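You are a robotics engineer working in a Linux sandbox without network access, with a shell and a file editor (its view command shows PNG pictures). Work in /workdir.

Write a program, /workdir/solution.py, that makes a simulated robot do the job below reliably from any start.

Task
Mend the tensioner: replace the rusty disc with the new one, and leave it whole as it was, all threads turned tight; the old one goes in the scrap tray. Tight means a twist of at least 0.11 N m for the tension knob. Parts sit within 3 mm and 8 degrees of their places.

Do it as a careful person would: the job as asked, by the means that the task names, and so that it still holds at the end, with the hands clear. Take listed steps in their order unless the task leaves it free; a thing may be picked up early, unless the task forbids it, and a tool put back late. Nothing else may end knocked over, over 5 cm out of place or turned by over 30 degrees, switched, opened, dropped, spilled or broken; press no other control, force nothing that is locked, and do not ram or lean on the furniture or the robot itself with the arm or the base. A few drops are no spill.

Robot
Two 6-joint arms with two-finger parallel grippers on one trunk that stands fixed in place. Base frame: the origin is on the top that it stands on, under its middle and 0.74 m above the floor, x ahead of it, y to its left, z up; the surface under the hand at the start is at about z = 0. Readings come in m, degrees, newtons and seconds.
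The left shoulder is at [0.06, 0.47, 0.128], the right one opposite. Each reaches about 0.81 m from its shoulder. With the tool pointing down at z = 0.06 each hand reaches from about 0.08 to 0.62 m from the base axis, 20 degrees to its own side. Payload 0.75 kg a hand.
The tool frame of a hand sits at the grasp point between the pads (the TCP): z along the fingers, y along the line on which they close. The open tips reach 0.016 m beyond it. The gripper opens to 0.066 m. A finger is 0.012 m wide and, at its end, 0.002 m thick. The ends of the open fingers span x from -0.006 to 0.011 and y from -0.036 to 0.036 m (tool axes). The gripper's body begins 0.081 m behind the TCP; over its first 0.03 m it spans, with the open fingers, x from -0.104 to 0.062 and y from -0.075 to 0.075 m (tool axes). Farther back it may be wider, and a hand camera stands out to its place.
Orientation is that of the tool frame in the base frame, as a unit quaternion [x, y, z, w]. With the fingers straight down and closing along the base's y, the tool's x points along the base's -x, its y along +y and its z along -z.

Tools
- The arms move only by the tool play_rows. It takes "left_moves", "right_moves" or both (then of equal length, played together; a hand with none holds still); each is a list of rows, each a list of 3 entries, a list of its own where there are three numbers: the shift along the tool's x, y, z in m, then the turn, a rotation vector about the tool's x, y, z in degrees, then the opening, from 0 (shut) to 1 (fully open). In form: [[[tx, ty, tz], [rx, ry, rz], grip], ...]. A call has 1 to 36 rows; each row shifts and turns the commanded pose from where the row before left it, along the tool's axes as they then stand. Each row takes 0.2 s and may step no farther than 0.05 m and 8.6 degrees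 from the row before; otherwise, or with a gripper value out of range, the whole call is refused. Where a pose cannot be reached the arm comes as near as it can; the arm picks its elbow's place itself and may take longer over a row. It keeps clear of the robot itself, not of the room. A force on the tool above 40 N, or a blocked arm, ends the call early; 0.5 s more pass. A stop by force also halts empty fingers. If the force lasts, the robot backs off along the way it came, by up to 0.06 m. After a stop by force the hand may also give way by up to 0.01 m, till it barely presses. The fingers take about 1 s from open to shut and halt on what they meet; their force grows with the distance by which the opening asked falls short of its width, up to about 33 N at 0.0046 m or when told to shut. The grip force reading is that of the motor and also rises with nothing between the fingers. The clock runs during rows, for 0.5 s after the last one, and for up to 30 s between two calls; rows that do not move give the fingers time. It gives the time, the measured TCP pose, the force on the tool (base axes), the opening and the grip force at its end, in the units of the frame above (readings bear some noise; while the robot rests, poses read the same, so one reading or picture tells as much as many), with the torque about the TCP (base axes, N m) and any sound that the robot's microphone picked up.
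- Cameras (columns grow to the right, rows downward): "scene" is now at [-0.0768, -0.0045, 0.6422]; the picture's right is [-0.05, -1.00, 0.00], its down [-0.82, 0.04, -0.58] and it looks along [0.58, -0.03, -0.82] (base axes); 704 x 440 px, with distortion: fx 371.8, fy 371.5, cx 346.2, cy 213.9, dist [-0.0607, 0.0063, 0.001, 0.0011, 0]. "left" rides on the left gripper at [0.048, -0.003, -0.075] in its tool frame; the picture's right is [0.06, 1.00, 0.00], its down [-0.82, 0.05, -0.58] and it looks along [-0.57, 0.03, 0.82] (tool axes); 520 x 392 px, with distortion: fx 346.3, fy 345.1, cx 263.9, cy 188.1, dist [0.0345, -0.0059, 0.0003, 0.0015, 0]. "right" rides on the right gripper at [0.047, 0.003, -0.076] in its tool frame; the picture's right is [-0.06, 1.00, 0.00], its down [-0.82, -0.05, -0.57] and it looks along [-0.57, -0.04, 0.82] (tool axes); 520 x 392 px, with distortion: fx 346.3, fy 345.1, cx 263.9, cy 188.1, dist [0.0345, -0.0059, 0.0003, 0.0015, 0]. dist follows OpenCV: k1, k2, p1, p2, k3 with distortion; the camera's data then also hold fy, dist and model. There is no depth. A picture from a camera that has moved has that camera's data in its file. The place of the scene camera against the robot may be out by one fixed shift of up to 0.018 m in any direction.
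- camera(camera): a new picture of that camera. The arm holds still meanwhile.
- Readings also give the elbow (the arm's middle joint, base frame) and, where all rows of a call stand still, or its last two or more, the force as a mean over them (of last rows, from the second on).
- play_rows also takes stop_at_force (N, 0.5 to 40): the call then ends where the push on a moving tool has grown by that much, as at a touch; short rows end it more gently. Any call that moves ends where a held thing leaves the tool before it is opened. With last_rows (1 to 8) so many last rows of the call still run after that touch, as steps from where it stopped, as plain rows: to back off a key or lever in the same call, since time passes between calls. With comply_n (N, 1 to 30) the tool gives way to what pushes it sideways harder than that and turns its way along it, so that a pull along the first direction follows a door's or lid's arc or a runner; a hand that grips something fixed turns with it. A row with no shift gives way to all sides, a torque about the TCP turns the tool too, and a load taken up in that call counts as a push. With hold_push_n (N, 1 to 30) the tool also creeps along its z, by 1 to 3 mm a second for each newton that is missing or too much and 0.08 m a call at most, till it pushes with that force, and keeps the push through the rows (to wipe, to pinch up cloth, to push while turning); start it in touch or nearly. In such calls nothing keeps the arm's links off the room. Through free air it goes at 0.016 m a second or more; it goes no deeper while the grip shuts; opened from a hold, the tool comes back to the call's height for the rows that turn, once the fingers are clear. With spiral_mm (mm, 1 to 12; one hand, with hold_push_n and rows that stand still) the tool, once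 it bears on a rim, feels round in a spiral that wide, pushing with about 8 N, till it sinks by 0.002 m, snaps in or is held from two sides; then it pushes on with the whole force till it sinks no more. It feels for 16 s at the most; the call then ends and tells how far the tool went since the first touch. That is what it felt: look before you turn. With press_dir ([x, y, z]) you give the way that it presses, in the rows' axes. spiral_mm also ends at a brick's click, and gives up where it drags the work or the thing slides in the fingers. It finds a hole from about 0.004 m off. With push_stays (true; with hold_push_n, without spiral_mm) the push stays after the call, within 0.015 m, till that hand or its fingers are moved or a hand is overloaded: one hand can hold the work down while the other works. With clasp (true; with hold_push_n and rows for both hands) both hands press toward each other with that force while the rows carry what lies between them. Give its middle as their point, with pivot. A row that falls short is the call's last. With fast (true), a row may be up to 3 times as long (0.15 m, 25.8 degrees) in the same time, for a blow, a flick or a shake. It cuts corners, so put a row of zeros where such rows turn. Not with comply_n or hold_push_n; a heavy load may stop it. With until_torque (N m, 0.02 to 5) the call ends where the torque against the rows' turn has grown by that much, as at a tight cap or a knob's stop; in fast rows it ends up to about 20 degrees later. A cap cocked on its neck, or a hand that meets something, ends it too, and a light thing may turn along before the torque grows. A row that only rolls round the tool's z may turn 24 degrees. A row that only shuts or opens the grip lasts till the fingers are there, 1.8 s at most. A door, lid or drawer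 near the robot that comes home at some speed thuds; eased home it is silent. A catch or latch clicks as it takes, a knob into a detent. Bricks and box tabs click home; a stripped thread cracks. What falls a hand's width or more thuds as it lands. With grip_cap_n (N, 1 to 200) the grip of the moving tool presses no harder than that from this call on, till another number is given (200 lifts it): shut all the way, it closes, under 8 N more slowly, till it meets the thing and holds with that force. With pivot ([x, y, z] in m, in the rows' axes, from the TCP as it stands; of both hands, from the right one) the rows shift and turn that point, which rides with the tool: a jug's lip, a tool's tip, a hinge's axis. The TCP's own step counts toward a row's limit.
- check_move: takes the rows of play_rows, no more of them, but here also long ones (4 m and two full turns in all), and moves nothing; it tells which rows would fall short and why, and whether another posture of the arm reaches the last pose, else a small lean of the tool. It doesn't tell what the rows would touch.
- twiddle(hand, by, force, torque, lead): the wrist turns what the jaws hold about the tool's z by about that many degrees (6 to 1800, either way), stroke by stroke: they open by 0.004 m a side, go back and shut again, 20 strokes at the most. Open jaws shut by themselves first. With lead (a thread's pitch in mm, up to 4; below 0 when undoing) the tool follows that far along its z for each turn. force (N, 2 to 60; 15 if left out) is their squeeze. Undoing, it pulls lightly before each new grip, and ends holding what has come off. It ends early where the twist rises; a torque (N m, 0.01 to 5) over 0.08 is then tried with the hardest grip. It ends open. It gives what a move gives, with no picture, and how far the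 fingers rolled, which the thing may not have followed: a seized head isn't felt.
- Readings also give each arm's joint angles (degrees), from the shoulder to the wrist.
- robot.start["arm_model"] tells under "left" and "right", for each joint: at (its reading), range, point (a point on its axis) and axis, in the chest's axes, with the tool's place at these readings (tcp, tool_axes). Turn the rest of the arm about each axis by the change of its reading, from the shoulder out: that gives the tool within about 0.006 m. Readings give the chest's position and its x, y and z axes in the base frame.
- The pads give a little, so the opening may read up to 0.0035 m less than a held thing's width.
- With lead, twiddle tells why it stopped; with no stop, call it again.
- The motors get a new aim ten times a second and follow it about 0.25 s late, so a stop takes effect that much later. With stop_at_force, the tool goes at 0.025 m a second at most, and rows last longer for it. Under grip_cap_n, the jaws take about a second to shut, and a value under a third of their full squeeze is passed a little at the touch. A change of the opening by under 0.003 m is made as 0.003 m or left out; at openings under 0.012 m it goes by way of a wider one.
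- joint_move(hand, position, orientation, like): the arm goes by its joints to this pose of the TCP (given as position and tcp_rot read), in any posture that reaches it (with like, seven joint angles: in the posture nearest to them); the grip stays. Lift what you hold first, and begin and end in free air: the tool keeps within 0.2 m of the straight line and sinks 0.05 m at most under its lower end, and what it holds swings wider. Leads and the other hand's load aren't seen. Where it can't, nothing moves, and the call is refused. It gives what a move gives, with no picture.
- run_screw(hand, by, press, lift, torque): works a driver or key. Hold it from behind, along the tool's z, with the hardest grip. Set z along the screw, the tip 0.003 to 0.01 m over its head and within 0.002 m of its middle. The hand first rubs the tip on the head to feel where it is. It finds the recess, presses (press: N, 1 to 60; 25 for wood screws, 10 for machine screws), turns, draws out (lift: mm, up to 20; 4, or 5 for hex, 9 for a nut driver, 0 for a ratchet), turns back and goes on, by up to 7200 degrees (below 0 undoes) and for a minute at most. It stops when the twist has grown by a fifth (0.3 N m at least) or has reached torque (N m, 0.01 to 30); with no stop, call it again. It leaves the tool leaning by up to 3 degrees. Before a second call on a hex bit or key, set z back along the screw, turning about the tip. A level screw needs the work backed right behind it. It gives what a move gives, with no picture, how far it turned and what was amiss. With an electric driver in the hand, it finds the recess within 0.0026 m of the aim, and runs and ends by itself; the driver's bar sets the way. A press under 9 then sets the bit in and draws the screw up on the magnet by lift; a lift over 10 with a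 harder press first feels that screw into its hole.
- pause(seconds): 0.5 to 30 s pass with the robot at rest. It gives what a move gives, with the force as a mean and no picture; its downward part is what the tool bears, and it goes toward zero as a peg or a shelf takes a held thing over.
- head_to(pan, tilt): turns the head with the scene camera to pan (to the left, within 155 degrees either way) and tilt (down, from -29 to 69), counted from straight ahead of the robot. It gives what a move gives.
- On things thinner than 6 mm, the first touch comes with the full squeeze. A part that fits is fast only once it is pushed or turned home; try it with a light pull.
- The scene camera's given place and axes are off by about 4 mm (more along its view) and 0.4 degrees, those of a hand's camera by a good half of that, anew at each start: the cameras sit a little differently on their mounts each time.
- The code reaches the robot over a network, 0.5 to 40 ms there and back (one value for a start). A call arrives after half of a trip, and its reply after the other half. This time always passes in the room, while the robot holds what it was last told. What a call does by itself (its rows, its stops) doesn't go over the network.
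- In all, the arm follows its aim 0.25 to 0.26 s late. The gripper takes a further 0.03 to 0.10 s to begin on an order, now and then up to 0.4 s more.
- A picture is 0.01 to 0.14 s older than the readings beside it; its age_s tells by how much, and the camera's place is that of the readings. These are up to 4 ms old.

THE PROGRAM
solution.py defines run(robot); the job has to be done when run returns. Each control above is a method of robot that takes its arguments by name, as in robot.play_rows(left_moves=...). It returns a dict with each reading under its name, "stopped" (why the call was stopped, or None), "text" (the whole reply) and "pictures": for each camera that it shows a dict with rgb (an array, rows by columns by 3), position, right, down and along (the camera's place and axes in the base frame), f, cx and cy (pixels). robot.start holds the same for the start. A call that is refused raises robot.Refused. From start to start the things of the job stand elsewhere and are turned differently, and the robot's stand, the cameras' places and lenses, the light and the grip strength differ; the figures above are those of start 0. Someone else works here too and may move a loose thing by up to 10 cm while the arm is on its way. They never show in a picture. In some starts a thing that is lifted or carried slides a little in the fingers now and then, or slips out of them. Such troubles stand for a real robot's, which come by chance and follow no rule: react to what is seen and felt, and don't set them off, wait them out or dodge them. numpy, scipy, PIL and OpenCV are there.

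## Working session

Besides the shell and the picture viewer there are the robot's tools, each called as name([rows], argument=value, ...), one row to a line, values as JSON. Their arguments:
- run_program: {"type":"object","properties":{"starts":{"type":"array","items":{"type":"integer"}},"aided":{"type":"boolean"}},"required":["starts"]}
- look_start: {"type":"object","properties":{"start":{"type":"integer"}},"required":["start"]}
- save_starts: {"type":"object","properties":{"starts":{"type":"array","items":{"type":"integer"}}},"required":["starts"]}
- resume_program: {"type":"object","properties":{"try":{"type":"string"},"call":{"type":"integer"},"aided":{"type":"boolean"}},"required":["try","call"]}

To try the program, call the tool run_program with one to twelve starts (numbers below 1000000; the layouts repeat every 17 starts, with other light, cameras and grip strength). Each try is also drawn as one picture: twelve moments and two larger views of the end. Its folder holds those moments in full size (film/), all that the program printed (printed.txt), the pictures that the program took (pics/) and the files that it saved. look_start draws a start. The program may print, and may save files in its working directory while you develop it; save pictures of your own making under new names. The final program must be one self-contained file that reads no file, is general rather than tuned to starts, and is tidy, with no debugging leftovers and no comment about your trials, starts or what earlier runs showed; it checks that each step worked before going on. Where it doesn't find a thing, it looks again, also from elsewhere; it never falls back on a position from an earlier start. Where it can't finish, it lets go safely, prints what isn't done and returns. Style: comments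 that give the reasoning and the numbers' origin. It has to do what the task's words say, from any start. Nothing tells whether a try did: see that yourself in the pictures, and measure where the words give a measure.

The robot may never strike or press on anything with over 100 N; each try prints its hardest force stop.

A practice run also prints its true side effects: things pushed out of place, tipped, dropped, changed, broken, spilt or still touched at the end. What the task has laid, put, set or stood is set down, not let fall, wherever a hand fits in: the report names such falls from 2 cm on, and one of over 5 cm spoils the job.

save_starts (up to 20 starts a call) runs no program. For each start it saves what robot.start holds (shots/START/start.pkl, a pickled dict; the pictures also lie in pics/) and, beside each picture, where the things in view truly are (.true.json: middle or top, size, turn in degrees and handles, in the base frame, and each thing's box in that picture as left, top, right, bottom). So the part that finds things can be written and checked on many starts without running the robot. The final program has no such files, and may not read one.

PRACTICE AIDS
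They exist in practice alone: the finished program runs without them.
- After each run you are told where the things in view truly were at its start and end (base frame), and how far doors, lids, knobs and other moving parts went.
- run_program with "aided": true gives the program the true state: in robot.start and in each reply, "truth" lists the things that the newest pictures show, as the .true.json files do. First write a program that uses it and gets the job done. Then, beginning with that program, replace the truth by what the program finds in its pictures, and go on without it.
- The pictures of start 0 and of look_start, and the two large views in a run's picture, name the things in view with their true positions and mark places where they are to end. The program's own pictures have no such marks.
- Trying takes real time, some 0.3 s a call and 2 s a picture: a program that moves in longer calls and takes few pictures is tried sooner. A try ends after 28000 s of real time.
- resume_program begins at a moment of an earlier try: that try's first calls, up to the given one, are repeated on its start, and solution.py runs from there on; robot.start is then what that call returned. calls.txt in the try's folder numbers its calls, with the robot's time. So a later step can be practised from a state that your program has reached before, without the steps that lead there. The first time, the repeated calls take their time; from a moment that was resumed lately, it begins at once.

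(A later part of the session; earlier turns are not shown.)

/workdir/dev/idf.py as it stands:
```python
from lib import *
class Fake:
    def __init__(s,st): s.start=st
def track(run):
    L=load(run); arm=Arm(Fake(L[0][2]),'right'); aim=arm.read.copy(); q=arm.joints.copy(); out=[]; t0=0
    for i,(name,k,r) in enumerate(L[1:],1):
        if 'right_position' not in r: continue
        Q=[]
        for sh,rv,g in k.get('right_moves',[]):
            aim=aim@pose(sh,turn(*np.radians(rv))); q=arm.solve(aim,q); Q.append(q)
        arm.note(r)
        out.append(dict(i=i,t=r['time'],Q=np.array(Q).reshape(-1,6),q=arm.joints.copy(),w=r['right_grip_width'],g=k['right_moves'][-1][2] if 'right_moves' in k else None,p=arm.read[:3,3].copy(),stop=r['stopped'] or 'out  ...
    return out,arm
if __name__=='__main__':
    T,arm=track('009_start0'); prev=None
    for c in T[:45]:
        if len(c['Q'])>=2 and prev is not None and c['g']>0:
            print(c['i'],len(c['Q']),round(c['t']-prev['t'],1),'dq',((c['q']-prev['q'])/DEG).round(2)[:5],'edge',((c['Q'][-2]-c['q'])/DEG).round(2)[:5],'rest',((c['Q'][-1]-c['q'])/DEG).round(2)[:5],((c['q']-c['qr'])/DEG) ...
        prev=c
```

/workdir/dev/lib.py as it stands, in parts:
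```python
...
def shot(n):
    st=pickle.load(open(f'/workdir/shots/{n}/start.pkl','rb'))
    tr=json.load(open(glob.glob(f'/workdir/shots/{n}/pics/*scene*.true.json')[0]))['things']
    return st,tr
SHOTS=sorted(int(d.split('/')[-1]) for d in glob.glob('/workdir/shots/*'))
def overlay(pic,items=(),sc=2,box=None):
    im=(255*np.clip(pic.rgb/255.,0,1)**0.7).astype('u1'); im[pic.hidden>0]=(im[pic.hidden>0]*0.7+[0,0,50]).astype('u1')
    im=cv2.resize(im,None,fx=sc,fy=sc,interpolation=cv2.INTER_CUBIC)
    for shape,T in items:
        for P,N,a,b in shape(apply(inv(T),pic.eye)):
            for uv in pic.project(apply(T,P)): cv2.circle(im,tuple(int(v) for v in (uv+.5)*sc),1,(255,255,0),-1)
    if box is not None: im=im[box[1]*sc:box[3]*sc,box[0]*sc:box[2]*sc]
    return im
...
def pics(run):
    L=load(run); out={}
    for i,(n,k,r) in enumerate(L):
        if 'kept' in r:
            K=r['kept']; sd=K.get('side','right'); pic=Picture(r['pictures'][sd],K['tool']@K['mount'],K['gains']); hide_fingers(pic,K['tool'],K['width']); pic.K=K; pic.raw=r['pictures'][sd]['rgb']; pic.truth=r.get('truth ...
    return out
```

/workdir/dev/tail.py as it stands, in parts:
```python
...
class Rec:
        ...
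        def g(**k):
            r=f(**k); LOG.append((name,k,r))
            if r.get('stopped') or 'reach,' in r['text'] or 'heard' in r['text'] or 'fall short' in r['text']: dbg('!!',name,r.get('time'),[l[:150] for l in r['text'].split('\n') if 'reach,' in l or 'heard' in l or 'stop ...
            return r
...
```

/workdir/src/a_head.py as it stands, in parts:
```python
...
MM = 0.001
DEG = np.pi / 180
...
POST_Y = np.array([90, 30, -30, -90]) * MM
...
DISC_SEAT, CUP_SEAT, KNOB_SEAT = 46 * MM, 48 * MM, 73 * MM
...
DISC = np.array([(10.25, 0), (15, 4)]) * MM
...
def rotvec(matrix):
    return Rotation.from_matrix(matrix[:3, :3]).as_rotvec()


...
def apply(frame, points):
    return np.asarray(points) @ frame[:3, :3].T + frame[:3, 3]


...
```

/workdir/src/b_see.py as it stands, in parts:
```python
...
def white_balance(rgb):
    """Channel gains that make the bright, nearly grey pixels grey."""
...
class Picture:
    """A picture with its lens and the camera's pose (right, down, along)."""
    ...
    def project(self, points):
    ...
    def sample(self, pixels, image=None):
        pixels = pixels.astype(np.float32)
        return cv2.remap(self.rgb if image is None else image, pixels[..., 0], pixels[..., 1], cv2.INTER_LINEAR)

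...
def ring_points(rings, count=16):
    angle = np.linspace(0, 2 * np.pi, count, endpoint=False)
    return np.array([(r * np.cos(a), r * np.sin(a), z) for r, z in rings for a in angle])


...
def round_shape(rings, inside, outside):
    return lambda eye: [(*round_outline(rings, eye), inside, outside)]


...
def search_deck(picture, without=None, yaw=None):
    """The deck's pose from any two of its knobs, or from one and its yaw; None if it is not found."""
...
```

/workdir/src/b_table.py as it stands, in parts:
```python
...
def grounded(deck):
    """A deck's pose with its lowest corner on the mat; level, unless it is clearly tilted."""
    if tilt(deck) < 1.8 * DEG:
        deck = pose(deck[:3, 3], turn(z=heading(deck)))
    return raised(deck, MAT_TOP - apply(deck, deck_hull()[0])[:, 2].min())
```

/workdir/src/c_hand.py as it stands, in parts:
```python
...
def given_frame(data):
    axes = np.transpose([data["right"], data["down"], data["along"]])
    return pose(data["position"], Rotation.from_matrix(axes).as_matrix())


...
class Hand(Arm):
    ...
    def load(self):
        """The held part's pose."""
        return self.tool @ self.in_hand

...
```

```bash
cd /workdir && cat src/b_see.py src/b_table.py
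```

```text
# ---------------------------------------------------------------------------
# Seeing: outlines of known shapes are fitted to colour edges.
# ---------------------------------------------------------------------------
def is_colour(rgb, names):
    """Which RGB values have one of the named colours; 'not x' negates."""
    flat = np.ascontiguousarray(rgb.reshape(-1, 1, 3) / 255, np.float32)
    hue, sat, val = np.moveaxis(cv2.cvtColor(flat, cv2.COLOR_RGB2HSV).reshape(rgb.shape), -1, 0)
    hit = np.zeros(hue.shape, bool)
    for name in names.replace("not ", "").split():
        if name == "black":
            hit |= (val < 0.27) & (sat * val < 0.05)
            continue
        (h0, h1), (s0, s1), (v0, v1) = COLOURS[name]
        hit |= ((hue - h0) % 360 <= h1 - h0) & (sat >= s0) & (sat <= s1) & (val >= v0) & (val <= v1)
    return ~hit if names.startswith("not ") else hit


def white_balance(rgb):
    """Channel gains that make the bright, nearly grey pixels grey."""
    rgb = rgb.reshape(-1, 3).astype(np.float32)
    top = rgb.max(1)
    grey = rgb[(top >= np.percentile(top, 75)) & (top < 250) & (top - rgb.min(1) < 0.3 * top)]
    white = np.median(grey, 0) if len(grey) > 200 else np.ones(3, np.float32)
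    return white.mean() / white


class Picture:
    """A picture with its lens and the camera's pose (right, down, along)."""

    def __init__(self, data, frame, gains):
        self.rgb = data["rgb"].astype(np.float32) * gains
        self.frame = frame
        self.lens = np.array([[data["f"], 0, data["cx"]], [0, data["fy"], data["cy"]], [0, 0, 1]])
        self.dist = np.array(data["dist"], float)
        self.hidden = np.zeros(self.rgb.shape[:2], np.uint8)

    @property
    def eye(self):
        return self.frame[:3, 3]

    def project(self, points):
        local = apply(inv(self.frame), points)
        # Clipped, because the lens polynomial folds back far outside the view.
        x, y = np.moveaxis(np.clip(local[..., :2] / np.maximum(local[..., 2:], 1e-3), -1.6, 1.6), -1, 0)
        k1, k2, p1, p2, k3 = self.dist
        r2 = x * x + y * y
        scale = 1 + r2 * (k1 + r2 * (k2 + r2 * k3))
        bent = np.stack([x * scale + 2 * p1 * x * y + p2 * (r2 + 2 * x * x),
                         y * scale + 2 * p2 * x * y + p1 * (r2 + 2 * y * y)], -1)
        return bent * np.diag(self.lens)[:2] + self.lens[:2, 2]

    def on_plane(self, pixel, height):
        flat = cv2.undistortPoints(np.array([[pixel]], float), self.lens, self.dist).ravel()
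        ray = self.frame[:3, :3] @ np.append(flat, 1)
        return self.eye + ray * (height - self.eye[2]) / ray[2]

    def sample(self, pixels, image=None):
        pixels = pixels.astype(np.float32)
        return cv2.remap(self.rgb if image is None else image, pixels[..., 0], pixels[..., 1], cv2.INTER_LINEAR)

    def shows(self, pixels):
        """Which pixels lie inside the picture and are not behind the hand."""
        rows, cols = self.hidden.shape
        u, v = np.moveaxis(np.rint(pixels).astype(int), -1, 0)
        inside = (u > 2) & (u < cols - 3) & (v > 2) & (v < rows - 3)
        return inside & (self.hidden[np.clip(v, 0, rows - 1), np.clip(u, 0, cols - 1)] == 0)

    def share(self, points, colour):
        """The share of the points in view that show a colour; nan if hardly any are in view."""
        pixels = self.project(points)
        seen = self.shows(pixels)
        return is_colour(self.sample(pixels[None])[0], colour)[seen].mean() if seen.sum() > 3 else np.nan

    def cover(self, points, image=None, margin=2):
        """Paint the convex outline of some points into a mask (default: hidden)."""
        image = self.hidden if image is None else image
        hull = cv2.convexHull(np.rint(self.project(points)).astype(np.int32))
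        cv2.fillConvexPoly(image, hull, 1)
        cv2.polylines(image, [hull], True, 1, 2 * margin + 1)
        return image

    def blobs(self, colour, height, radius):
        """Middles, on a level plane, of the patches about as big as a ball of that radius."""
        mask = (is_colour(self.rgb, colour) & (self.hidden == 0)).astype(np.uint8)
        mask = cv2.morphologyEx(mask, cv2.MORPH_OPEN, np.ones((3, 3), np.uint8))
        _, _, stats, middles = cv2.connectedComponentsWithStats(mask)
        found = []
        for area, pixel in zip(stats[1:, cv2.CC_STAT_AREA], middles[1:]):
            point = self.on_plane(pixel, height)
            depth = (point - self.eye) @ self.frame[:3, 2]
            share = area / (np.pi * (radius * self.lens[0, 0] / depth) ** 2)
            if depth > 0 and 0.3 < share < 2.5:
                found.append((abs(np.log(share)), point))
        return [point for _, point in sorted(found, key=lambda item: item[0])[:4]]

    def edges(self, pixels, normals, inside, outside, reach):
        """Offsets along the normals to the edge between two colours, and which were found."""
        steps = np.arange(-reach - 4, reach + 4.01, 0.5)
        line = pixels[:, None] + normals[:, None] * steps[:, None]
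        sideways = (normals[:, ::-1] * [1, -1])[:, None]
        profile = sum(self.sample(line + k * sideways) for k in (-1, 0, 1)) / 3
        mid = np.arange(8, len(steps) - 8)
        before, after = (sum(profile[:, mid + side * k] for k in (3, 4, 5)) / 3 for side in (-1, 1))
        score = np.linalg.norm(profile[:, mid + 1] - profile[:, mid - 1], axis=-1)
        score *= is_colour(before, inside) * is_colour(after, outside) * self.shows(line[:, mid])
        score *= np.exp(-0.5 * (steps[mid] / reach) ** 2)
        best, row = score.argmax(1), np.arange(len(pixels))
        jump = (after - before)[row, best]
        found = (score[row, best] > 3) & (np.linalg.norm(jump, axis=1) > 12)
        # The middle of the colour's slope gives the edge to a fraction of a pixel.
        around = np.arange(-3, 4)
        near = mid[best][:, None] + around
        slope = profile[row[:, None], near + 1] - profile[row[:, None], near - 1]
        weight = np.maximum((slope * jump[:, None]).sum(-1), 0) ** 2
        return steps[mid[best]] + 0.5 * (weight * around).sum(1) / (weight.sum(1) + 1e-6), found


def ring_points(rings, count=16):
    angle = np.linspace(0, 2 * np.pi, count, endpoint=False)
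    return np.array([(r * np.cos(a), r * np.sin(a), z) for r, z in rings for a in angle])


def round_outline(rings, eye, count=48):
    """Silhouette points and normals of a convex round body, seen from eye."""
    radii, heights = rings.T
    sight = unit(heights.mean() * UP - eye)
    across = unit(np.cross(sight, [0.3, 1, 0]))
    angle = np.linspace(0, 2 * np.pi, count, endpoint=False)[:, None]
    normals = np.cos(angle) * across + np.sin(angle) * np.cross(sight, across)
    for _ in range(4):
        flat = np.linalg.norm(normals[:, :2], axis=1, keepdims=True) + 1e-9
        ring = (normals[:, 2:] * heights + flat * radii).argmax(1)
        points = np.c_[normals[:, :2] / flat * radii[ring, None], heights[ring]]
        ray = unit(points - eye)
        normals = unit(normals - ray * (normals * ray).sum(1, keepdims=True))
    return points, normals


def box_outline(eye):
    """Silhouette of the deck's rounded box, without its foot, which lies in shadow."""
    core, middle = DECK_HALF - DECK_EDGE, DECK_HALF[2] * UP
    points, normals = [], []
    for axis, count in enumerate((24, 72, 6)):
        others = [(axis + 1) % 3, (axis + 2) % 3]
        for signs in itertools.product((-1, 1), repeat=2):
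            spine = np.zeros((count, 3))
            spine[:, axis] = np.linspace(-1, 1, count + 2)[1:-1]
            spine[:, others] = signs
            spine = spine * core + middle
            sight = spine[0] - eye
            sight[axis] = 0
            sine = DECK_EDGE / np.linalg.norm(sight)
            normal = np.cross(unit(sight), np.eye(3)[axis])
            normal = normal * np.sign(normal[others] @ signs) * np.sqrt(1 - sine ** 2) - unit(sight) * sine
            if (normal[others] * signs > 0).all():
                edge = spine + DECK_EDGE * normal
                edge = edge[edge[:, 2] > 7 * MM]
                points.append(edge)
                normals.append(np.tile(normal, (len(edge), 1)))
    return np.concatenate(points), np.concatenate(normals)


def knob_seats(post=None, height=None):
    """Colour and place of each knob; that of one post is at another height, or off."""
    heights = [height if k == post else KNOB_SEAT for k in range(len(POST_Y))]
    return [(colour, np.array([0, y, z])) for colour, y, z in zip(KNOB_COLOURS, POST_Y, heights) if z]


def deck_shape(knobs):
    """The deck as a shape: a function from the eye to (points, normals, inside, outside)."""
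    def shape(eye):
        yield *box_outline(eye), "white", "mat red"
        for colour, seat in knobs:
            points, normals = round_outline(KNOB, eye - seat)
            yield points + seat, normals, colour, "mat white"
    return shape


def round_shape(rings, inside, outside):
    return lambda eye: [(*round_outline(rings, eye), inside, outside)]


def deck_hull():
    box = np.array(list(itertools.product((-1, 1), (-1, 1), (0, 2)))) * DECK_HALF
    stack = ring_points([(16 * MM, 2 * DECK_HALF[2]), (16 * MM, KNOB_SEAT + KNOB[-1, 1])])
    return [box] + [stack + [0, y, 0] for y in POST_Y]


def fit(picture, shape, guess, slack, reach):
    """Move a shape from its guessed pose onto the picture's edges.

    slack says how far the guess may be out: x, y, z (m) and three turns (rad),
    in the shape's axes. reach is the first search distance in pixels. Returns
    the pose, the number of outline points that lie on an edge, and their share
    of those in view.
    """
    frame, moved = guess, np.zeros(6)
    stiffness = 1 / np.maximum(slack, 1e-7) ** 2
    reaches = [reach * 0.7 ** k for k in range(9) if reach * 0.7 ** k > 2] + [2, 2]
    for reach in reaches:
        rows, misses, in_view = [np.zeros((0, 6))], [np.zeros(0)], 0
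        for points, normals, inside, outside in shape(apply(inv(frame), picture.eye)):
            pixels = picture.project(apply(frame, points))
            seen = picture.shows(pixels)
            if not seen.any():
                continue
            points, normals, pixels = points[seen], normals[seen], pixels[seen]
            across = unit((normals @ frame[:3, :3].T @ picture.frame[:3, :3])[:, :2])
            scale = ((picture.project(apply(frame, points + 1e-5 * normals)) - pixels) * across).sum(1) / 1e-5
            miss, found = picture.edges(pixels, across, inside, outside, reach)
            rows.append((np.c_[normals, np.cross(points, normals)] * scale[:, None])[found])
            misses.append(miss[found])
            in_view += len(points)
        rows, misses = np.concatenate(rows), np.concatenate(misses)
        step = np.zeros(6)
        for _ in range(3):                        # reweighted, so that stray edges drop out
            weighted = rows.T / (1 + ((misses - rows @ step) / (reach / 3)) ** 2)
            step = np.linalg.solve(weighted @ rows + np.diag(stiffness), weighted @ misses - stiffness * moved)
        moved += step
        frame = frame @ pose(step[:3], turn(*step[3:]))
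    good = int((np.abs(misses - rows @ step) < 1).sum())
    return frame, good, good / max(in_view, 1)


def search_deck(picture, without=None, yaw=None):
    """The deck's pose from any two of its knobs, or from one and its yaw; None if it is not found."""
    height = MAT_TOP + KNOB_SEAT + 10 * MM
    seen = [(post, point) for post, colour in enumerate(KNOB_COLOURS) if post != without
            for point in picture.blobs(colour, height, KNOB[1, 0])]
    guesses = []
    for (i, a), (j, b) in itertools.combinations_with_replacement(seen, 2):
        if a is b and yaw is not None:
            along = turn(z=yaw)[:, 1]
        elif i != j and abs(np.linalg.norm(a - b) / (POST_Y[i] - POST_Y[j]) - 1) < 0.2:
            along = unit(a - b)
        else:
            continue
        middle = (a + b - along * (POST_Y[i] + POST_Y[j])) / 2
        agree = {k for k, c in seen if np.linalg.norm(c - middle - along * POST_Y[k]) < 15 * MM}
        guesses.append((len(agree), j - i, pose([*middle[:2], MAT_TOP], turn(z=np.arctan2(-along[0], along[1])))))
    # It may lie tilted by some degrees, with an end on something else.
    slack = np.r_[[8 * MM] * 3, [5 * DEG] * 3]
    reach = 10 * MM * picture.lens[0, 0] / (picture.eye[2] - height)
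    fits = [fit(picture, deck_shape(knob_seats(without)), guess, slack, reach)
            for _, _, guess in sorted(guesses, key=lambda item: item[:2], reverse=True)[:4]]
    fits = [found for found in fits if found[1] > 70 and found[2] > 0.3]
    return max(fits, key=lambda found: found[1])[0] if fits else None


def finger_lines(width):
    """Straight edges of the fingers that the hand camera sees, in the tool frame.

    Each is (start, direction, length, outward side); fitted to hand pictures
    at several openings.
    """
    for side in (-1, 1):
        y = side * (width / 2 - 0.1 * MM)
        front, back = np.array([8.28 * MM, y, TIP]), np.array([-1.65 * MM, y, TIP])
        yield front, np.array([-1.0, 0, 0]), 10 * MM, [0, -side, 1]
        yield front + [0, side * 1.85 * MM, 0], np.array([0.2, side * 0.4416, -1]), 30 * MM, [1, 0, 1]
        yield back, np.array([-0.362, side * 0.102, -1]), 45 * MM, [0, -side, 0]


def finger_shape(width):
    def shape(eye):
        for start, direction, length, outward in finger_lines(width):
            points = start + direction * length * np.linspace(0.12, 0.88, 16)[:, None]
            normal = unit(np.cross(direction, start - eye))
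            yield points, np.tile(normal * np.sign(normal @ outward), (16, 1)), "black", "not black"
    return shape


def hide_fingers(picture, tool, width):
    lines = list(finger_lines(width))
    for side, (_, upper, lower) in zip((-1, 1), (lines[:3], lines[3:])):
        corners = [upper[0], lower[0], upper[0] + upper[1] * 45 * MM, lower[0] + lower[1] * 85 * MM]
        picture.cover(apply(tool, corners), margin=3)
        # Behind the tips the fingers widen and fill the picture's lower corners.
        base = [upper[0] + upper[1] * 30 * MM, lower[0] + lower[1] * 85 * MM]
        picture.cover(apply(tool, base + [corner + [0, side * 0.08, 0] for corner in base]), margin=3)


def rust_shares(picture, deck):
    """For each post, how much of its upper disc's face is rusty, on the side toward the camera."""
    shares = []
    for y in POST_Y:
        face = apply(deck, ring_points([(12 * MM, 2.5 * MM), (13.5 * MM, 3.2 * MM)], 32) + [0, y, DISC_SEAT])
        middle = face.mean(0)
        face = face[unit(face - middle)[:, :2] @ unit((picture.eye - middle)[:2]) > 0.3]
        shares.append(picture.share(face, "rust"))
    return np.nan_to_num(shares)


def lower_disc_seen(picture, seat):
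    """Whether the polished rim under a seat mirrors lights and darks; the bare deck is evenly shaded."""
    rims = apply(seat, ring_points([(13.5 * MM, -3 * MM), (17.5 * MM, -3 * MM)], 48)).reshape(2, -1, 3)
    front = unit((rims[0] - seat[:3, 3])[:, :2]) @ unit((picture.eye - seat[:3, 3])[:2]) > 0.55
    inside, outside = picture.sample(picture.project(rims[:, front])).sum(-1) + 1
    dbg("  lower disc", np.log(inside / outside).std())  # DBG
    return np.log(inside / outside).std() > 0.15           # about 0.3 with the disc, under 0.1 without


# ---------------------------------------------------------------------------
# Maps of the table, on a grid that spans what the arms can reach.
# ---------------------------------------------------------------------------
CELL = 2 * MM
GRID = np.stack(np.meshgrid(np.arange(0.05, 0.56, CELL), np.arange(-0.5, 0.42, CELL), 0, indexing="ij"), -1)[:, :, 0]


def look_up(chart, points):
    index = np.rint((points[..., :2] - GRID[0, 0, :2]) / CELL).astype(int)
    return chart[tuple(np.moveaxis(np.clip(index, 0, np.array(chart.shape) - 1), -1, 0))]


def from_above(picture, colour, height):
    """Where a level plane shows a colour, and where it is in view at all."""
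    pixels = picture.project(GRID + height * UP)
    seen = picture.shows(pixels)
    smooth = cv2.GaussianBlur(picture.sample(pixels), (3, 3), 0)          # against the camera's grain
    return is_colour(smooth, colour) & seen, seen


def depth_inside(mask):
    return cv2.distanceTransform(mask.astype(np.uint8), cv2.DIST_L2, 5) * CELL


def outline(mask):
    """The convex outline of the big patches, filled."""
    filled = np.zeros(mask.shape, np.uint8)
    patches, _ = cv2.findContours(mask.astype(np.uint8), cv2.RETR_EXTERNAL, cv2.CHAIN_APPROX_SIMPLE)
    if patches:
        biggest = max(map(cv2.contourArea, patches))
        big = [patch for patch in patches if cv2.contourArea(patch) >= 0.2 * biggest]
        cv2.fillConvexPoly(filled, cv2.convexHull(np.concatenate(big)), 1)
    return filled > 0


def hide_deck(picture, deck):
    for hull in deck_hull():
        picture.cover(apply(deck, hull), margin=1)


def round_spots(picture, colour, radius, height, area):
    """Places in an area where a round patch of that colour and size stands alone, best first."""
    hit, seen = from_above(picture, colour, height)
    span = int(1.8 * radius / CELL)
    away = np.hypot(*np.mgrid[-span:span + 1, -span:span + 1]) * CELL / radius
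    shares = []
    for kernel in (away < 0.85, (away > 1.3) & (away < 1.8)):
        kernel = np.float32(kernel / kernel.sum())
        in_view = cv2.filter2D(np.float32(seen), -1, kernel)
        shares.append(np.where(in_view > 0.35, cv2.filter2D(np.float32(hit), -1, kernel) / (in_view + 1e-6), np.nan))
    score = np.nan_to_num(shares[0] - shares[1]) * area
    spots = []
    while score.max() > 0.45 and len(spots) < 3:
        spots.append(GRID.reshape(-1, 3)[score.argmax()] + height * UP)
        dbg("      spot", spots[-1], score.max())  # DBG
        score[np.linalg.norm(GRID[..., :2] - spots[-1][:2], axis=-1) < 2 * radius] = 0
    return spots


def hand_points(width):
    """Points on the fingers, the camera and the underside of the gripper's body (tool frame)."""
    fingers = [(x, side * y, TIP - back)
               for back in np.arange(0, 0.097, 0.008) for side in (-1, 1)
               for x in (8.3 * MM + 0.2 * back, 3.3 * MM, -1.7 * MM - 0.362 * back)
               for y in (width / 2, width / 2 + 2 * MM + 0.44 * back)]
    camera = itertools.product((0.03, 0.047, 0.065), (-0.018, 0, 0.018), (-0.066,))
    body = itertools.product(np.linspace(-0.104, 0.062, 12), np.linspace(-0.075, 0.075, 11), (-0.081,))
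    return np.array([*fingers, *camera, *body])


def deck_distance(deck, points):
    """How far points are from the deck and the stacks on its posts."""
    local = apply(inv(deck), points)
    box = np.linalg.norm(np.maximum(np.abs(local - DECK_HALF[2] * UP) - DECK_HALF, 0), axis=-1)
    beside = np.hypot(local[..., 0], np.abs(local[..., 1:2] - POST_Y).min(-1)) - DISC[1, 0]
    above = local[..., 2] - KNOB_SEAT - KNOB[-1, 1]
    return np.minimum(box, np.hypot(np.maximum(beside, 0), np.maximum(above, 0)))


def grounded(deck):
    """A deck's pose with its lowest corner on the mat; level, unless it is clearly tilted."""
    if tilt(deck) < 1.8 * DEG:
        deck = pose(deck[:3, 3], turn(z=heading(deck)))
    return raised(deck, MAT_TOP - apply(deck, deck_hull()[0])[:, 2].min())
```

```bash
cd /workdir && cat dev/tail.py dev/lib.py build.sh; cat /tmp/t1.py; ls runs/014_start1 runs/014_start1/pics | head -80
```

```text
import pickle, time as _time, copy, zlib, base64, io, traceback
np.set_printoptions(precision=2, suppress=True, linewidth=200)
LOG=[]
_F=open('dbg.txt','w')
def dbg(*a): print(len(LOG)-1,*[(x.round(4).tolist() if isinstance(x,np.ndarray) and 0<np.abs(x).max()<0.6 and x.size==3 and a[0].strip() in('survey','park','fetch','tray') else round(float(x),4) if isinstance(x,float) else x) for x in a],file=_F,flush=True)
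class Rec:
    def __init__(s, robot): s.r=robot; s.start=robot.start; s.Refused=robot.Refused; LOG.append(('start',{},robot.start))
    def __getattr__(s, name):
        f=getattr(s.r,name)
        def g(**k):
            r=f(**k); LOG.append((name,k,r))
            if r.get('stopped') or 'reach,' in r['text'] or 'heard' in r['text'] or 'fall short' in r['text']: dbg('!!',name,r.get('time'),[l[:150] for l in r['text'].split('\n') if 'reach,' in l or 'heard' in l or 'stopped' in l or 'fall short' in l])
            return r
        return g
_run=run
def run(robot):
    t=_time.time()
    try: _run(Rec(robot))
    except Exception: traceback.print_exc(file=_F); _F.flush(); raise
    finally:
        pickle.dump(LOG,open('log.pkl','wb')); print('calls',len(LOG),'real',round(_time.time()-t))
class _P(pickle.Pickler):
    def persistent_id(s,o):
        if isinstance(o,Rec): return 'robot'
        if isinstance(o,type) and o in (Job,Hand,Part): return o.__name__
        if isinstance(o,dict) and 'text' in o and 'pictures' in o: return 'reply'
def state(job):
    f=io.BytesIO(); _P(f).dump(job); return f.getvalue()
def restore(s,robot):
    u=pickle.Unpickler(io.BytesIO(s)); 
    class U(pickle.Unpickler):
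        def persistent_load(s,k): return robot if k=='robot' else robot.start if k=='reply' else globals()[k]
    return U(io.BytesIO(s)).load()
JOB=[None]
def keep(hand,data):
    job=JOB[0]
    LOG[-1][2]['kept']=dict(side=hand.side,tool=hand.tool,mount=hand.mount,gains=hand.gains,width=hand.width,deck=job.deck,post=job.post,held=hand.held and hand.held.name,in_hand=copy.copy(hand.in_hand),places={p.name:p.place for p in job.parts},knob_height=job.knob_height)
RESUME=None
def start_job(job):
    JOB[0]=restore(zlib.decompress(base64.b64decode(RESUME[1])),job.robot) if RESUME else job; return JOB[0]
def skip(job,number):
    if RESUME and number<RESUME[0]: return True
    dbg('=== step',number,max(h.reply['time'] for h in job.hands)); open(f'state{number}.z','wb').write(zlib.compress(state(job))); return False
import sys, glob, pickle, json, time
sys.path.insert(0,'/workdir/dev')
from ld import *
for f in sorted(glob.glob('/workdir/src/[a-y]_*.py')): exec(compile(open(f).read(),f,'exec'),globals())
def given(p):
    M=np.array([p['right'],p['down'],p['along']]).T; U,_,Vt=np.linalg.svd(M); return pose(p['position'],U@Vt)
def shot(n):
    st=pickle.load(open(f'/workdir/shots/{n}/start.pkl','rb'))
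    tr=json.load(open(glob.glob(f'/workdir/shots/{n}/pics/*scene*.true.json')[0]))['things']
    return st,tr
SHOTS=sorted(int(d.split('/')[-1]) for d in glob.glob('/workdir/shots/*'))
def overlay(pic,items=(),sc=2,box=None):
    im=(255*np.clip(pic.rgb/255.,0,1)**0.7).astype('u1'); im[pic.hidden>0]=(im[pic.hidden>0]*0.7+[0,0,50]).astype('u1')
    im=cv2.resize(im,None,fx=sc,fy=sc,interpolation=cv2.INTER_CUBIC)
    for shape,T in items:
        for P,N,a,b in shape(apply(inv(T),pic.eye)):
            for uv in pic.project(apply(T,P)): cv2.circle(im,tuple(int(v) for v in (uv+.5)*sc),1,(255,255,0),-1)
    if box is not None: im=im[box[1]*sc:box[3]*sc,box[0]*sc:box[2]*sc]
    return im
def dbg(*a): print(*a)
def plot(x,y,c=None,size=(300,300),title=''):
    im=np.full((size[1],size[0],3),255,'u1'); x=np.asarray(x,float);y=np.asarray(y,float)
    lo=np.array([x.min(),y.min()]);hi=np.array([x.max(),y.max()])+1e-9
    f=lambda a,b:(int(10+(a-lo[0])/(hi[0]-lo[0])*(size[0]-20)),int(size[1]-10-(b-lo[1])/(hi[1]-lo[1])*(size[1]-40)))
    cv2.line(im,f(lo[0],0),f(hi[0],0),(200,200,200));cv2.line(im,f(0,lo[1]),f(0,hi[1]),(200,200,200))
    for i,(a,b) in enumerate(zip(x,y)): cv2.circle(im,f(a,b),2,[(0,0,255),(255,0,0),(0,150,0),(0,0,0)][int(c[i])%4 if c is not None else 0],-1)
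    cv2.putText(im,f'{title} x {lo[0]:.2f}..{hi[0]:.2f} y {lo[1]:.2f}..{hi[1]:.2f}',(20,14),0,0.4,(0,0,0),1); return im
def keep(*a): pass
def pics(run):
    L=load(run); out={}
    for i,(n,k,r) in enumerate(L):
        if 'kept' in r:
            K=r['kept']; sd=K.get('side','right'); pic=Picture(r['pictures'][sd],K['tool']@K['mount'],K['gains']); hide_fingers(pic,K['tool'],K['width']); pic.K=K; pic.raw=r['pictures'][sd]['rgb']; pic.truth=r.get('truth'); out[i]=pic
    return out
#!/bin/bash
# build.sh [experiment.py | dev | final]
cd /workdir
case "$1" in
 final) cat src/[a-z]_*.py | grep -v '# DBG$' > solution.py;;
 dev) cat src/[a-z]_*.py dev/tail.py > solution.py;;
 *) cat src/[a-y]_*.py "$1" dev/tail.py > solution.py;;
esac
python -c "import ast;ast.parse(open('/workdir/solution.py').read())"
import sys; sys.path.insert(0,'/workdir/dev')
from idf import *
dbg=lambda *a:None
import lib; lib.dbg=dbg
class FR:
    def __init__(s,st): s.start=st
    def camera(s,camera): return s.start
    def check_move(s,**k): return {'text':'ok'}
for n in range(17):
    st,tr=shot(n); t=time.time(); job=Job(FR(st)); job.withdraw=lambda h:None
    job.calibrate=lambda h:(np.zeros(3),np.array([0,0,1,0.])); job.survey()
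    fr=job.approach(job.right,job.new,job.new.place); out=[f"{n} deck {job.deck[:2,3].round(3)} tilt {tilt(job.deck)/DEG:.1f} new room {job.room_to_grip(job.new,fr)/MM:.0f} yaw {heading(fr)/DEG:.0f}"]
    h=job.right
    for part,hands in ((job.knob,(h,)),(job.cup,(h,)),(job.old,job.hands)):
        h.read=part.grasp(job.on_post(0.1)); h.in_hand=inv(h.read)@job.on_post(0.1); part.on_post=False
        try: f=job.free_spot(part,hands); part.place=f; out.append(f"{part.name[:3]} {((f-job.on_post(0))[:2,3]/MM).round().astype(int)} {heading(f)/DEG:.0f}"+f" @{f[:2,3].round(3)} r{job.room_to_grip(part,f)/MM:.0f}")
        except Hitch as e: out.append(str(e))
    f=job.approach(job.left,job.old,pose(job.tray)); out.append(f"tray {job.tray[:2].round(3)} {heading(f)/DEG:.0f} room {job.room_to_grip(job.old,f)/MM:.0f}")
    out.append(f"L stretch {max(job.left.stretch(hand_at(pose(apply(job.deck,p)),0)) for p in VIEWS['left']):.3f} R {max(job.right.stretch(hand_at(pose(apply(job.deck,p)),0)) for p in VIEWS['right']):.3f} t {time.time()-t:.1f}")
    print(' | '.join(out))
runs/014_start1:
calls.txt
dbg.txt
film
film.png
log.pkl
pics
printed.txt
solution.py
state0.z
state1.z
state2.z
state3.z
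state4.z

runs/014_start1/pics:
000_left.json
000_left.png
000_right.json
000_right.png
000_scene.json
000_scene.png
003_scene.json
003_scene.png
005_right.json
005_right.png
008_right.json
008_right.png
010_right.json
010_right.png
012_right.json
012_right.png
022_right.json
022_right.png
030_right.json
030_right.png
038_right.json
038_right.png
047_right.json
047_right.png
055_right.json
055_right.png
064_right.json
064_right.png
078_right.json
078_right.png
085_right.json
085_right.png
088_right.json
088_right.png
094_right.json
094_right.png
099_right.json
099_right.png
106_right.json
106_right.png
108_right.json
108_right.png
114_right.json
114_right.png
118_right.json
118_right.png
123_right.json
123_right.png
127_right.json
127_right.png
133_scene.json
133_scene.png
135_right.json
135_right.png
137_right.json
137_right.png
139_right.json
139_right.png
142_scene.json
142_scene.png
143_scene.json
143_scene.png
145_right.json
145_right.png
```

```bash
cd /workdir && cat runs/014_start1/printed.txt | cut -c1-300; cat > /tmp/v1.py <<'E'
import sys; sys.path.insert(0,'/workdir/dev')
from lib import *
L=load('014_start1') if False else pickle.load(open('/workdir/runs/014_start1/log.pkl','rb'))
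for i in (103,104,105,106,107,108,114,115,116):
    n,k,r=L[i]; print(i,n,{a:(len(b) if isinstance(b,list) else b) for a,b in k.items()},r.get('time'),r.get('right_position'),r.get('right_grip_width'),list(r['pictures']))
    for t in r.get('truth') or []:
        if 'rust' in t['name']: print('    ',t)
E
python /tmp/v1.py
```

```text
Hitch: the rusty disc slipped.
Hitch: the rusty disc is not in sight.
Hitch: the rusty disc is not in sight.
Hitch: the rusty disc is not in sight.
Hitch: the rusty disc is not in sight.
Hitch: the rusty disc is not in sight.
Not done: put the rusty disc in the tray; put the new disc on; put the cup and spring back; put the knob back; tighten the knob; check the tensioner.
calls 153 real 477
103 camera {'camera': 'right'} None None None ['right']
104 play_rows {'right_moves': 8} 165.4 [0.2688, -0.1221, 0.1288] 0.0296 []
105 play_rows {'right_moves': 17} 168.9 [0.2036, -0.0506, 0.1304] 0.0 []
106 play_rows {'right_moves': 2} 170.3 [0.2034, -0.0505, 0.1305] 0.034 []
107 play_rows {'right_moves': 15} 173.8 [0.2482, -0.4011, 0.281] 0.034 []
108 camera {'camera': 'scene'} None None None ['scene']
114 camera {'camera': 'right'} None None None ['right']
115 play_rows {'right_moves': 13} 184.7 [0.252, -0.4032, 0.2828] 0.034 []
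116 camera {'camera': 'scene'} None None None ['scene']
```

View /workdir/runs/014_start1/pics/143_scene.png

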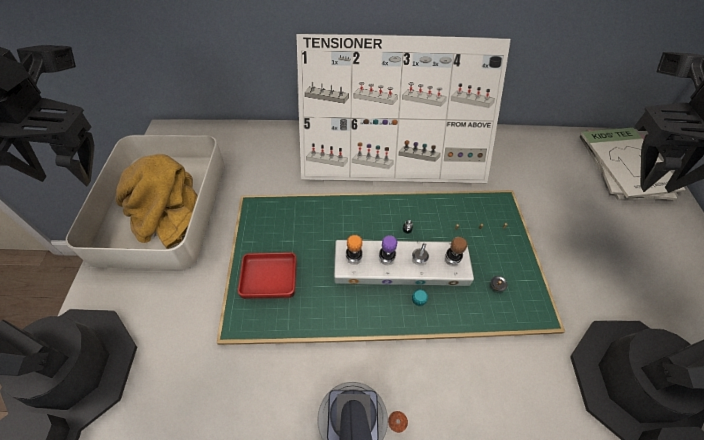

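```bash
cd /workdir; grep -v "       move" runs/014_start2/dbg.txt | sed -n '/step 4/,/step 5/p' | cut -c1-200; for s in 4 7 13 14; do echo "== $s"; grep -E "lower disc|HITCH|!!|spiral|probe|seated|knob height" runs/014_start$s/dbg.txt | cut -c1-160; done; cat > /tmp/v1.py <<'E'
import sys; sys.path.insert(0,'/workdir/dev')
from lib import *
P=pics('014_start5')
ims=[]
for i in (105,106,107,108):
    if i in P:
        p=P[i]; ims.append(overlay(p,[(round_shape(DISC,'rust','not rust'),p.K['places']['rusty disc'])],1))
P=pics('014_start1')
for i in (95,103):
    p=P[i]; ims.append(overlay(p,[],1))
cv2.imwrite('/tmp/a.png',np.vstack([np.hstack(ims[:2]),np.hstack(ims[2:4])])[...,::-1])
E
python /tmp/v1.py
```

```text
82 === step 4 131.3
84   deck [-0.31 -0.27  0.04] [-0.    0.    0.07] 81 0.49 [nan 1.  0.9]
90   grip rusty disc 142.4 [ 0.16 -0.45 -0.67] w 0.0296 F [0.1 0.7 0.5]
91 !! play_rows 144.1 ['stopped in row 7 (right hand): the held thing left the tool; the commanded pose is now the measured one']
91 HITCH the rusty disc slipped
97   skew right [1.95 2.55 3.53] [0.   0.   0.11] [-0.04  0.09  0.26] [0.   0.   0.92 0.  ]
99   skew right [1.77 2.42 3.24] [0.   0.   0.14] [-0.31  0.05 -0.03] [0.   0.   0.96 0.  ]
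101   skew right [2.56 2.22 3.14] [0.   0.   0.92] [ 0.01 -0.35 -0.78] [0. 0. 1. 0.]
101   survey [0.2685, -0.0901, 0.009] [0.0, 0.0, 0.2714] tray [0.257, 0.165, 0.013] new [0.22, -0.256, 0.019]
105   deck [-0.24 -0.07  0.14] [-0.   -0.    0.65] 78 0.47 [nan 1.  0.9]
111   grip rusty disc 173.1 [0.76 0.49 0.67] w 0.0296 F [0.8 1.2 0.7]
113   lower disc 0.39557278
114   park rusty disc [0.202, -0.06, 0.009] 0.9205
116   in hand [ 2.48  0.   16.19] [ 3.09 -0.01 15.66] 36 1.0
119   touch [-0.61 -0.75 -0.56] F [-0.3 -0.3  0.1]
122   seen rusty disc 0.009 [0.78 0.15 0.42] 48 1.0
126   skew left [-0.08  0.85  2.89] [ 0.    0.   -0.66] [-1.77  0.2   0.66] [0. 0. 0. 0.]
128   skew left [-0.15  0.54  2.97] [ 0.    0.   -1.32] [-1.26  0.02  0.65] [0. 0. 0. 0.]
128   fetch rusty disc left [0.2034, -0.0592, 0.0094] 0.9205 0.0083
130   seen rusty disc 0.009 [-2.24 -1.38 -0.13] 48 1.0
132   seen rusty disc 0.009 [0.17 0.03 0.03] 48 1.0
134   seen rusty disc 0.009 [-0.17 -0.23 -0.02] 48 1.0
137   touch [-0.81  0.23  0.06] F [-1.2  0.9  0. ]
139   grip rusty disc 213.5 [-2.11  0.03  1.16] w 0.0296 F [-1.2  3.   0.5]
141   in hand [ 5.5   0.   15.65] [ 5.51  0.04 15.23] 34 0.94
143   tray [0.257, 0.165, 0.013] 0.9205 0.0764 1.0
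146   touch [-0.95  0.16  0.15] F [-0.2  1.1  3.7]
149   in tray 1.0 1.0
149 === step 5 229.9
== 4
92   lower disc 0.40028816
152   probe new disc 7.3402
158   seated new disc 37.6464 38.0
181   probe spring cup 8.1035
184   seated spring cup 34.0096 36.0
207   probe knob -1.1529
209 !! play_rows 326.4 ['stopped in row 4 (right hand): it sank and bears again, or is held from two sides; the commanded pose is now the measured one']
209   spiral 3.2386 [ 1.24 -0.24  3.24] [ 0.2 -0.6  5.5] 326.4 he right tool went since the first touch: [-0.0017, -0.0013, -0.0046] | chest position: [0.0001, 
265 !! play_rows 427.4 ['stopped in row 26 (right hand): the torque grew by the amount asked; the commanded pose is now the measured one']
280   knob height 73.36 30
== 7
110   lower disc 0.3839807
165   probe new disc 6.9966
169   seated new disc 38.2884 38.0
191   probe spring cup 6.0243
195   seated spring cup 35.6242 36.0
218   probe knob 5.955
272 !! play_rows 427.9 ['stopped in row 21 (right hand): the torque grew by the amount asked; the commanded pose is now the measured one']
285   knob height 73.5622 32
== 13
96   lower disc 0.40767828
157   probe new disc 6.0057
161   seated new disc 37.3902 38.0
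184   probe spring cup 7.4398
188   seated spring cup 37.2189 36.0
210   probe knob 6.1943
268 !! play_rows 427.6 ['stopped in row 23 (right hand): the torque grew by the amount asked; the commanded pose is now the measured one']
283   knob height 73.2984 31
== 14
93   lower disc 0.38999376
147   probe new disc 6.665
152   seated new disc 37.5491 38.0
178   probe spring cup 2.4523
180 !! play_rows 290.7 ['stopped in row 4 (right hand): it sank and bears again, or is held from two sides; the commanded pose is now the measured one']
180   spiral 20.6479 [-0.41 -0.28 20.65] [ 0.1 -1.6 -1.2] 290.7  | the right tool went since the first touch: [-0.0006, -0.0019, -0.018] | chest position: [-0.0
184   seated spring cup 34.7429 36.0
209   probe knob 5.1843
264 !! play_rows 420.9 ['stopped in row 22 (right hand): the torque grew by the amount asked; the commanded pose is now the measured one']
281   knob height 73.2973 28
```

View /tmp/a.png

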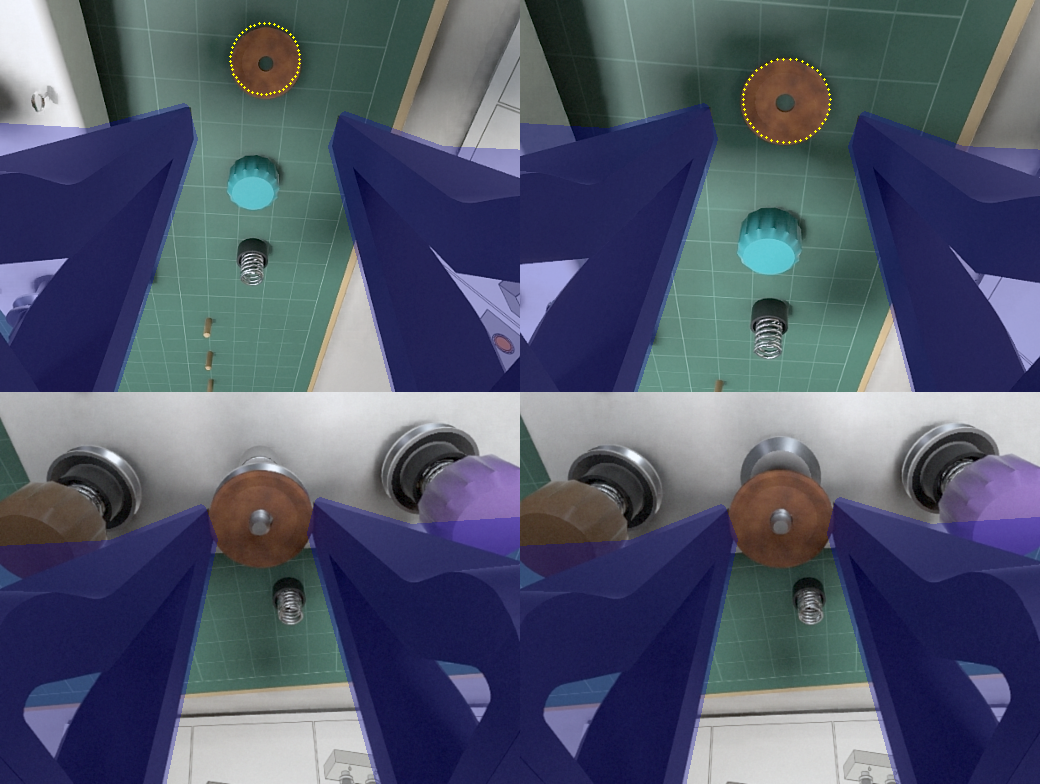

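```bash
cd /workdir && cat > /tmp/v2.py <<'E'
import sys; sys.path.insert(0,'/workdir/dev')
from lib import *
def hsv(rgb):
    return cv2.cvtColor(np.float32(rgb.reshape(-1,1,3)/255),cv2.COLOR_RGB2HSV).reshape(-1,3)
for s in (2,4,5,6,7,13,14):
    P=pics(f'014_start{s}')
    done=set()
    for i,p in P.items():
        pl=p.K['places']['rusty disc']
        if pl is None or p.K['held'] or np.linalg.norm((pl-p.K['tool'])[:3,3])>0.05: continue
        if p.K['side'] in done: continue
        done.add(p.K['side'])
        a=hsv(p.sample(p.project(apply(pl,ring_points([(11*MM,2*MM),(13*MM,3*MM)],32)))[None])[0]); a[:,0]=(a[:,0]+180)%360-180
        b=hsv(p.sample(p.project(apply(pl,ring_points([(19*MM,2*MM)],32)))[None])[0])
        print(s,i,p.K['side'],np.round(p.K['gains'],2),'rust',np.percentile(a,[10,50,90],axis=0).T.round(2).tolist(),'mat',np.percentile(b,[10,50,90],axis=0).T.round(2).tolist())
E
python /tmp/v2.py 2>&1 | sed 's/0000000[0-9]*//g;s/99999[0-9]*//g' | cut -c1-260
```

```text
2 105 right [0.99 0.99 1.02] rust [[-84.47, 18.39, 42.16], [0.02, 0.11, 0.65], [0.21, 0.35, 0.41]] mat [[17.46, 149.69, 320.16], [0.01, 0.04, 0.54], [0.08, 0.33, 0.51]]
2 132 left [0.97 0.97 1.05] rust [[15.63, 17.42, 19.29], [0.55, 0.6, 0.62], [0.25, 0.3, 0.39]] mat [[164.86, 169.75, 172.66], [0.29, 0.33, 0.52], [0.11, 0.24, 0.36]]
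4 111 left [0.99 0.99 1.02] rust [[15.93, 18.23, 20.34], [0.6, 0.65, 0.7], [0.24, 0.29, 0.35]] mat [[155.43, 160.42, 163.28], [0.36, 0.4, 0.47], [0.1, 0.17, 0.21]]
5 108 left [1.   0.97 1.03] rust [[17.39, 18.54, 20.2], [0.61, 0.65, 0.69], [0.26, 0.29, 0.34]] mat [[158.32, 161.08, 164.13], [0.35, 0.43, 0.46], [0.14, 0.17, 0.21]]
7 129 left [0.96 0.99 1.06] rust [[15.61, 18.06, 19.92], [0.56, 0.6, 0.63], [0.28, 0.34, 0.43]] mat [[161.13, 164.51, 167.77], [0.28, 0.32, 0.47], [0.1, 0.24, 0.39]]
13 116 left [0.94 0.98 1.09] rust [[16.62, 18.91, 20.78], [0.61, 0.66, 0.7], [0.2, 0.26, 0.3]] mat [[160.13, 164.49, 170.65], [0.27, 0.37, 0.48], [0.11, 0.18, 0.27]]
14 112 left [0.97 1.   1.03] rust [[16.88, 18.51, 20.49], [0.62, 0.67, 0.71], [0.27, 0.32, 0.36]] mat [[154.85, 157.33, 162.24], [0.34, 0.36, 0.44], [0.12, 0.18, 0.22]]
```

```bash
cd /workdir && cat > /tmp/v3.py <<'E'
import sys; sys.path.insert(0,'/workdir/dev')
from lib import *
for n in SHOTS:
    if n%17 not in (5,8,13): continue
    st,tr=shot(n); d=st['pictures']['scene']; pic=Picture(d,given_frame(d),white_balance(d['rgb']))
    deck=search_deck(pic); g=grounded(deck)
    t=[t for t in tr if 'deck' in t['name']][0]
    kn=[t for t in tr if 'knob' in t['name']]
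    print(n,'est',g[:3,3].round(4),(rotvec(g)/DEG).round(2),'centre',apply(g,[0,0,0.015]).round(4),'| true',{k:v for k,v in t.items() if k in('centre','yaw','tilt','size')})
    for k in kn: print('      ',k['name'],k['centre'],k.get('tilt'))
    print('      est knobs',[apply(g,[0,y,KNOB_SEAT+0.0083]).round(3).tolist() for y in POST_Y])
E
python /tmp/v3.py | cut -c1-260; grep -E "skew|survey" runs/014_start5/dbg.txt | head -5;  grep -E "skew|survey|touch" runs/014_start13/dbg.txt | head -15
```

```text
5 est [ 0.2019 -0.034   0.0213] [ 4.81  2.72 -2.45] centre [ 0.2025 -0.0352  0.0362] | true {'centre': [0.216, -0.039, 0.061], 'size': [0.25, 0.08, 0.084], 'yaw': -93.0, 'tilt': 5}
       tension knob [0.222, 0.048, 0.108] 5
       tension knob [0.219, -0.012, 0.103] 5
       tension knob [0.217, -0.072, 0.098] 5
      est knobs [[0.21, 0.049, 0.11], [0.207, -0.011, 0.105], [0.204, -0.071, 0.1], [0.202, -0.13, 0.095]]
8 est [ 0.3198 -0.0353  0.0191] [ 4.52 -0.35  0.28] centre [ 0.3197 -0.0365  0.034 ] | true {'centre': [0.315, -0.041, 0.059], 'size': [0.25, 0.08, 0.084], 'yaw': -90.0, 'tilt': 4}
      est knobs [[0.319, 0.048, 0.107], [0.319, -0.012, 0.103], [0.319, -0.072, 0.098], [0.32, -0.131, 0.093]]
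13 est [ 0.3009 -0.0854  0.0182] [ 4.13  0.27 -0.49] centre [ 0.301  -0.0865  0.0332] | true {'centre': [0.315, -0.09, 0.06], 'size': [0.25, 0.08, 0.084], 'yaw': -90.0, 'tilt': 5}
       tension knob [0.315, -0.003, 0.106] 5
       tension knob [0.315, -0.063, 0.101] 5
      est knobs [[0.302, -0.001, 0.106], [0.302, -0.061, 0.101], [0.301, -0.121, 0.097], [0.301, -0.181, 0.093]]
22 est [ 0.2125 -0.0348  0.0201] [ 4.39  2.22 -2.37] centre [ 0.2131 -0.0359  0.035 ] | true {'centre': [0.216, -0.039, 0.061], 'size': [0.25, 0.08, 0.084], 'yaw': -93.0, 'tilt': 5}
       tension knob [0.222, 0.048, 0.108] 5
       tension knob [0.219, -0.012, 0.103] 5
       tension knob [0.217, -0.072, 0.098] 5
      est knobs [[0.219, 0.049, 0.108], [0.217, -0.011, 0.103], [0.214, -0.071, 0.099], [0.212, -0.131, 0.094]]
25 est [ 0.3268 -0.0322  0.0189] [ 4.33 -0.61 -0.33] centre [ 0.3267 -0.0334  0.0338] | true {'centre': [0.315, -0.041, 0.059], 'size': [0.25, 0.08, 0.084], 'yaw': -90.0, 'tilt': 4}
      est knobs [[0.326, 0.051, 0.107], [0.326, -0.008, 0.102], [0.326, -0.068, 0.098], [0.325, -0.128, 0.093]]
30 est [ 0.3088 -0.0959  0.0187] [ 4.33 -0.37 -0.36] centre [ 0.3087 -0.097   0.0336] | true {'centre': [0.315, -0.09, 0.06], 'size': [0.25, 0.08, 0.084], 'yaw': -90.0, 'tilt': 5}
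       tension knob [0.315, -0.003, 0.106] 5
      est knobs [[0.309, -0.012, 0.107], [0.308, -0.072, 0.102], [0.308, -0.132, 0.097], [0.308, -0.192, 0.093]]
5   skew right [ 1.8   1.49 -1.76] [0.   0.   4.07] [16.54 -2.99 -4.07] [0.   0.   0.96 0.  ]
7   skew right [ 1.83  1.54 -1.71] [0.  0.  3.9] [16.22 -3.18  0.17] [0. 0. 1. 0.]
9   skew right [ 2.13  1.8  -1.73] [0.   0.   4.57] [16.64 -3.68 -0.67] [0.   0.   0.96 0.  ]
9   survey [0.2186, -0.0377, 0.0212] [ 4.76  2.73 -2.46] tray [0.208, 0.1293, 0.013] new [0.16, -0.258, 0.019]
102   skew left [ 2.27 -2.04  1.7 ] [0.   0.   0.03] [-6.02  4.15 -0.03] [0. 0. 0. 0.]
5   skew right [ 0.22 -2.06  1.39] [ 0.    0.   -0.05] [14.87 -9.39  0.05] [0.   0.   0.69 0.  ]
7   skew right [ 0.31 -1.89  1.49] [ 0.    0.   -0.48] [15.03 -8.84  0.43] [0.   0.   0.77 0.  ]
9   skew right [ 0.17 -2.06  1.68] [ 0.    0.   -0.08] [15.02 -8.46 -0.4 ] [0.   0.   0.71 0.  ]
9   survey [0.3162, -0.0939, 0.0182] [ 4.14  0.3  -0.57] tray [0.3097, 0.0807, 0.013] new [0.268, -0.352, 0.019]
68   touch [-0.    0.43 -1.73] F [-0.5 -0.9 -0.2]
83   touch [ 1.51  0.18 -1.04] F [-1.  -1.8  0.5]
102   touch [-1.61  0.25 -1.05] F [-0.4  0.3  0.9]
110   skew left [ 1.    0.56 -3.88] [ 0.    0.   -0.65] [-5.09  1.15  0.65] [0. 0. 0. 0.]
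112   skew left [ 0.91  0.54 -3.88] [ 0.    0.   -0.32] [-4.58  2.23 -0.33] [0. 0. 0. 0.]
122   touch [-0.27  0.07  0.06] F [ 1.  -3.8  2.8]
131   touch [-1.35  0.52 -0.45] F [ 0.6 -1.5  4.4]
```

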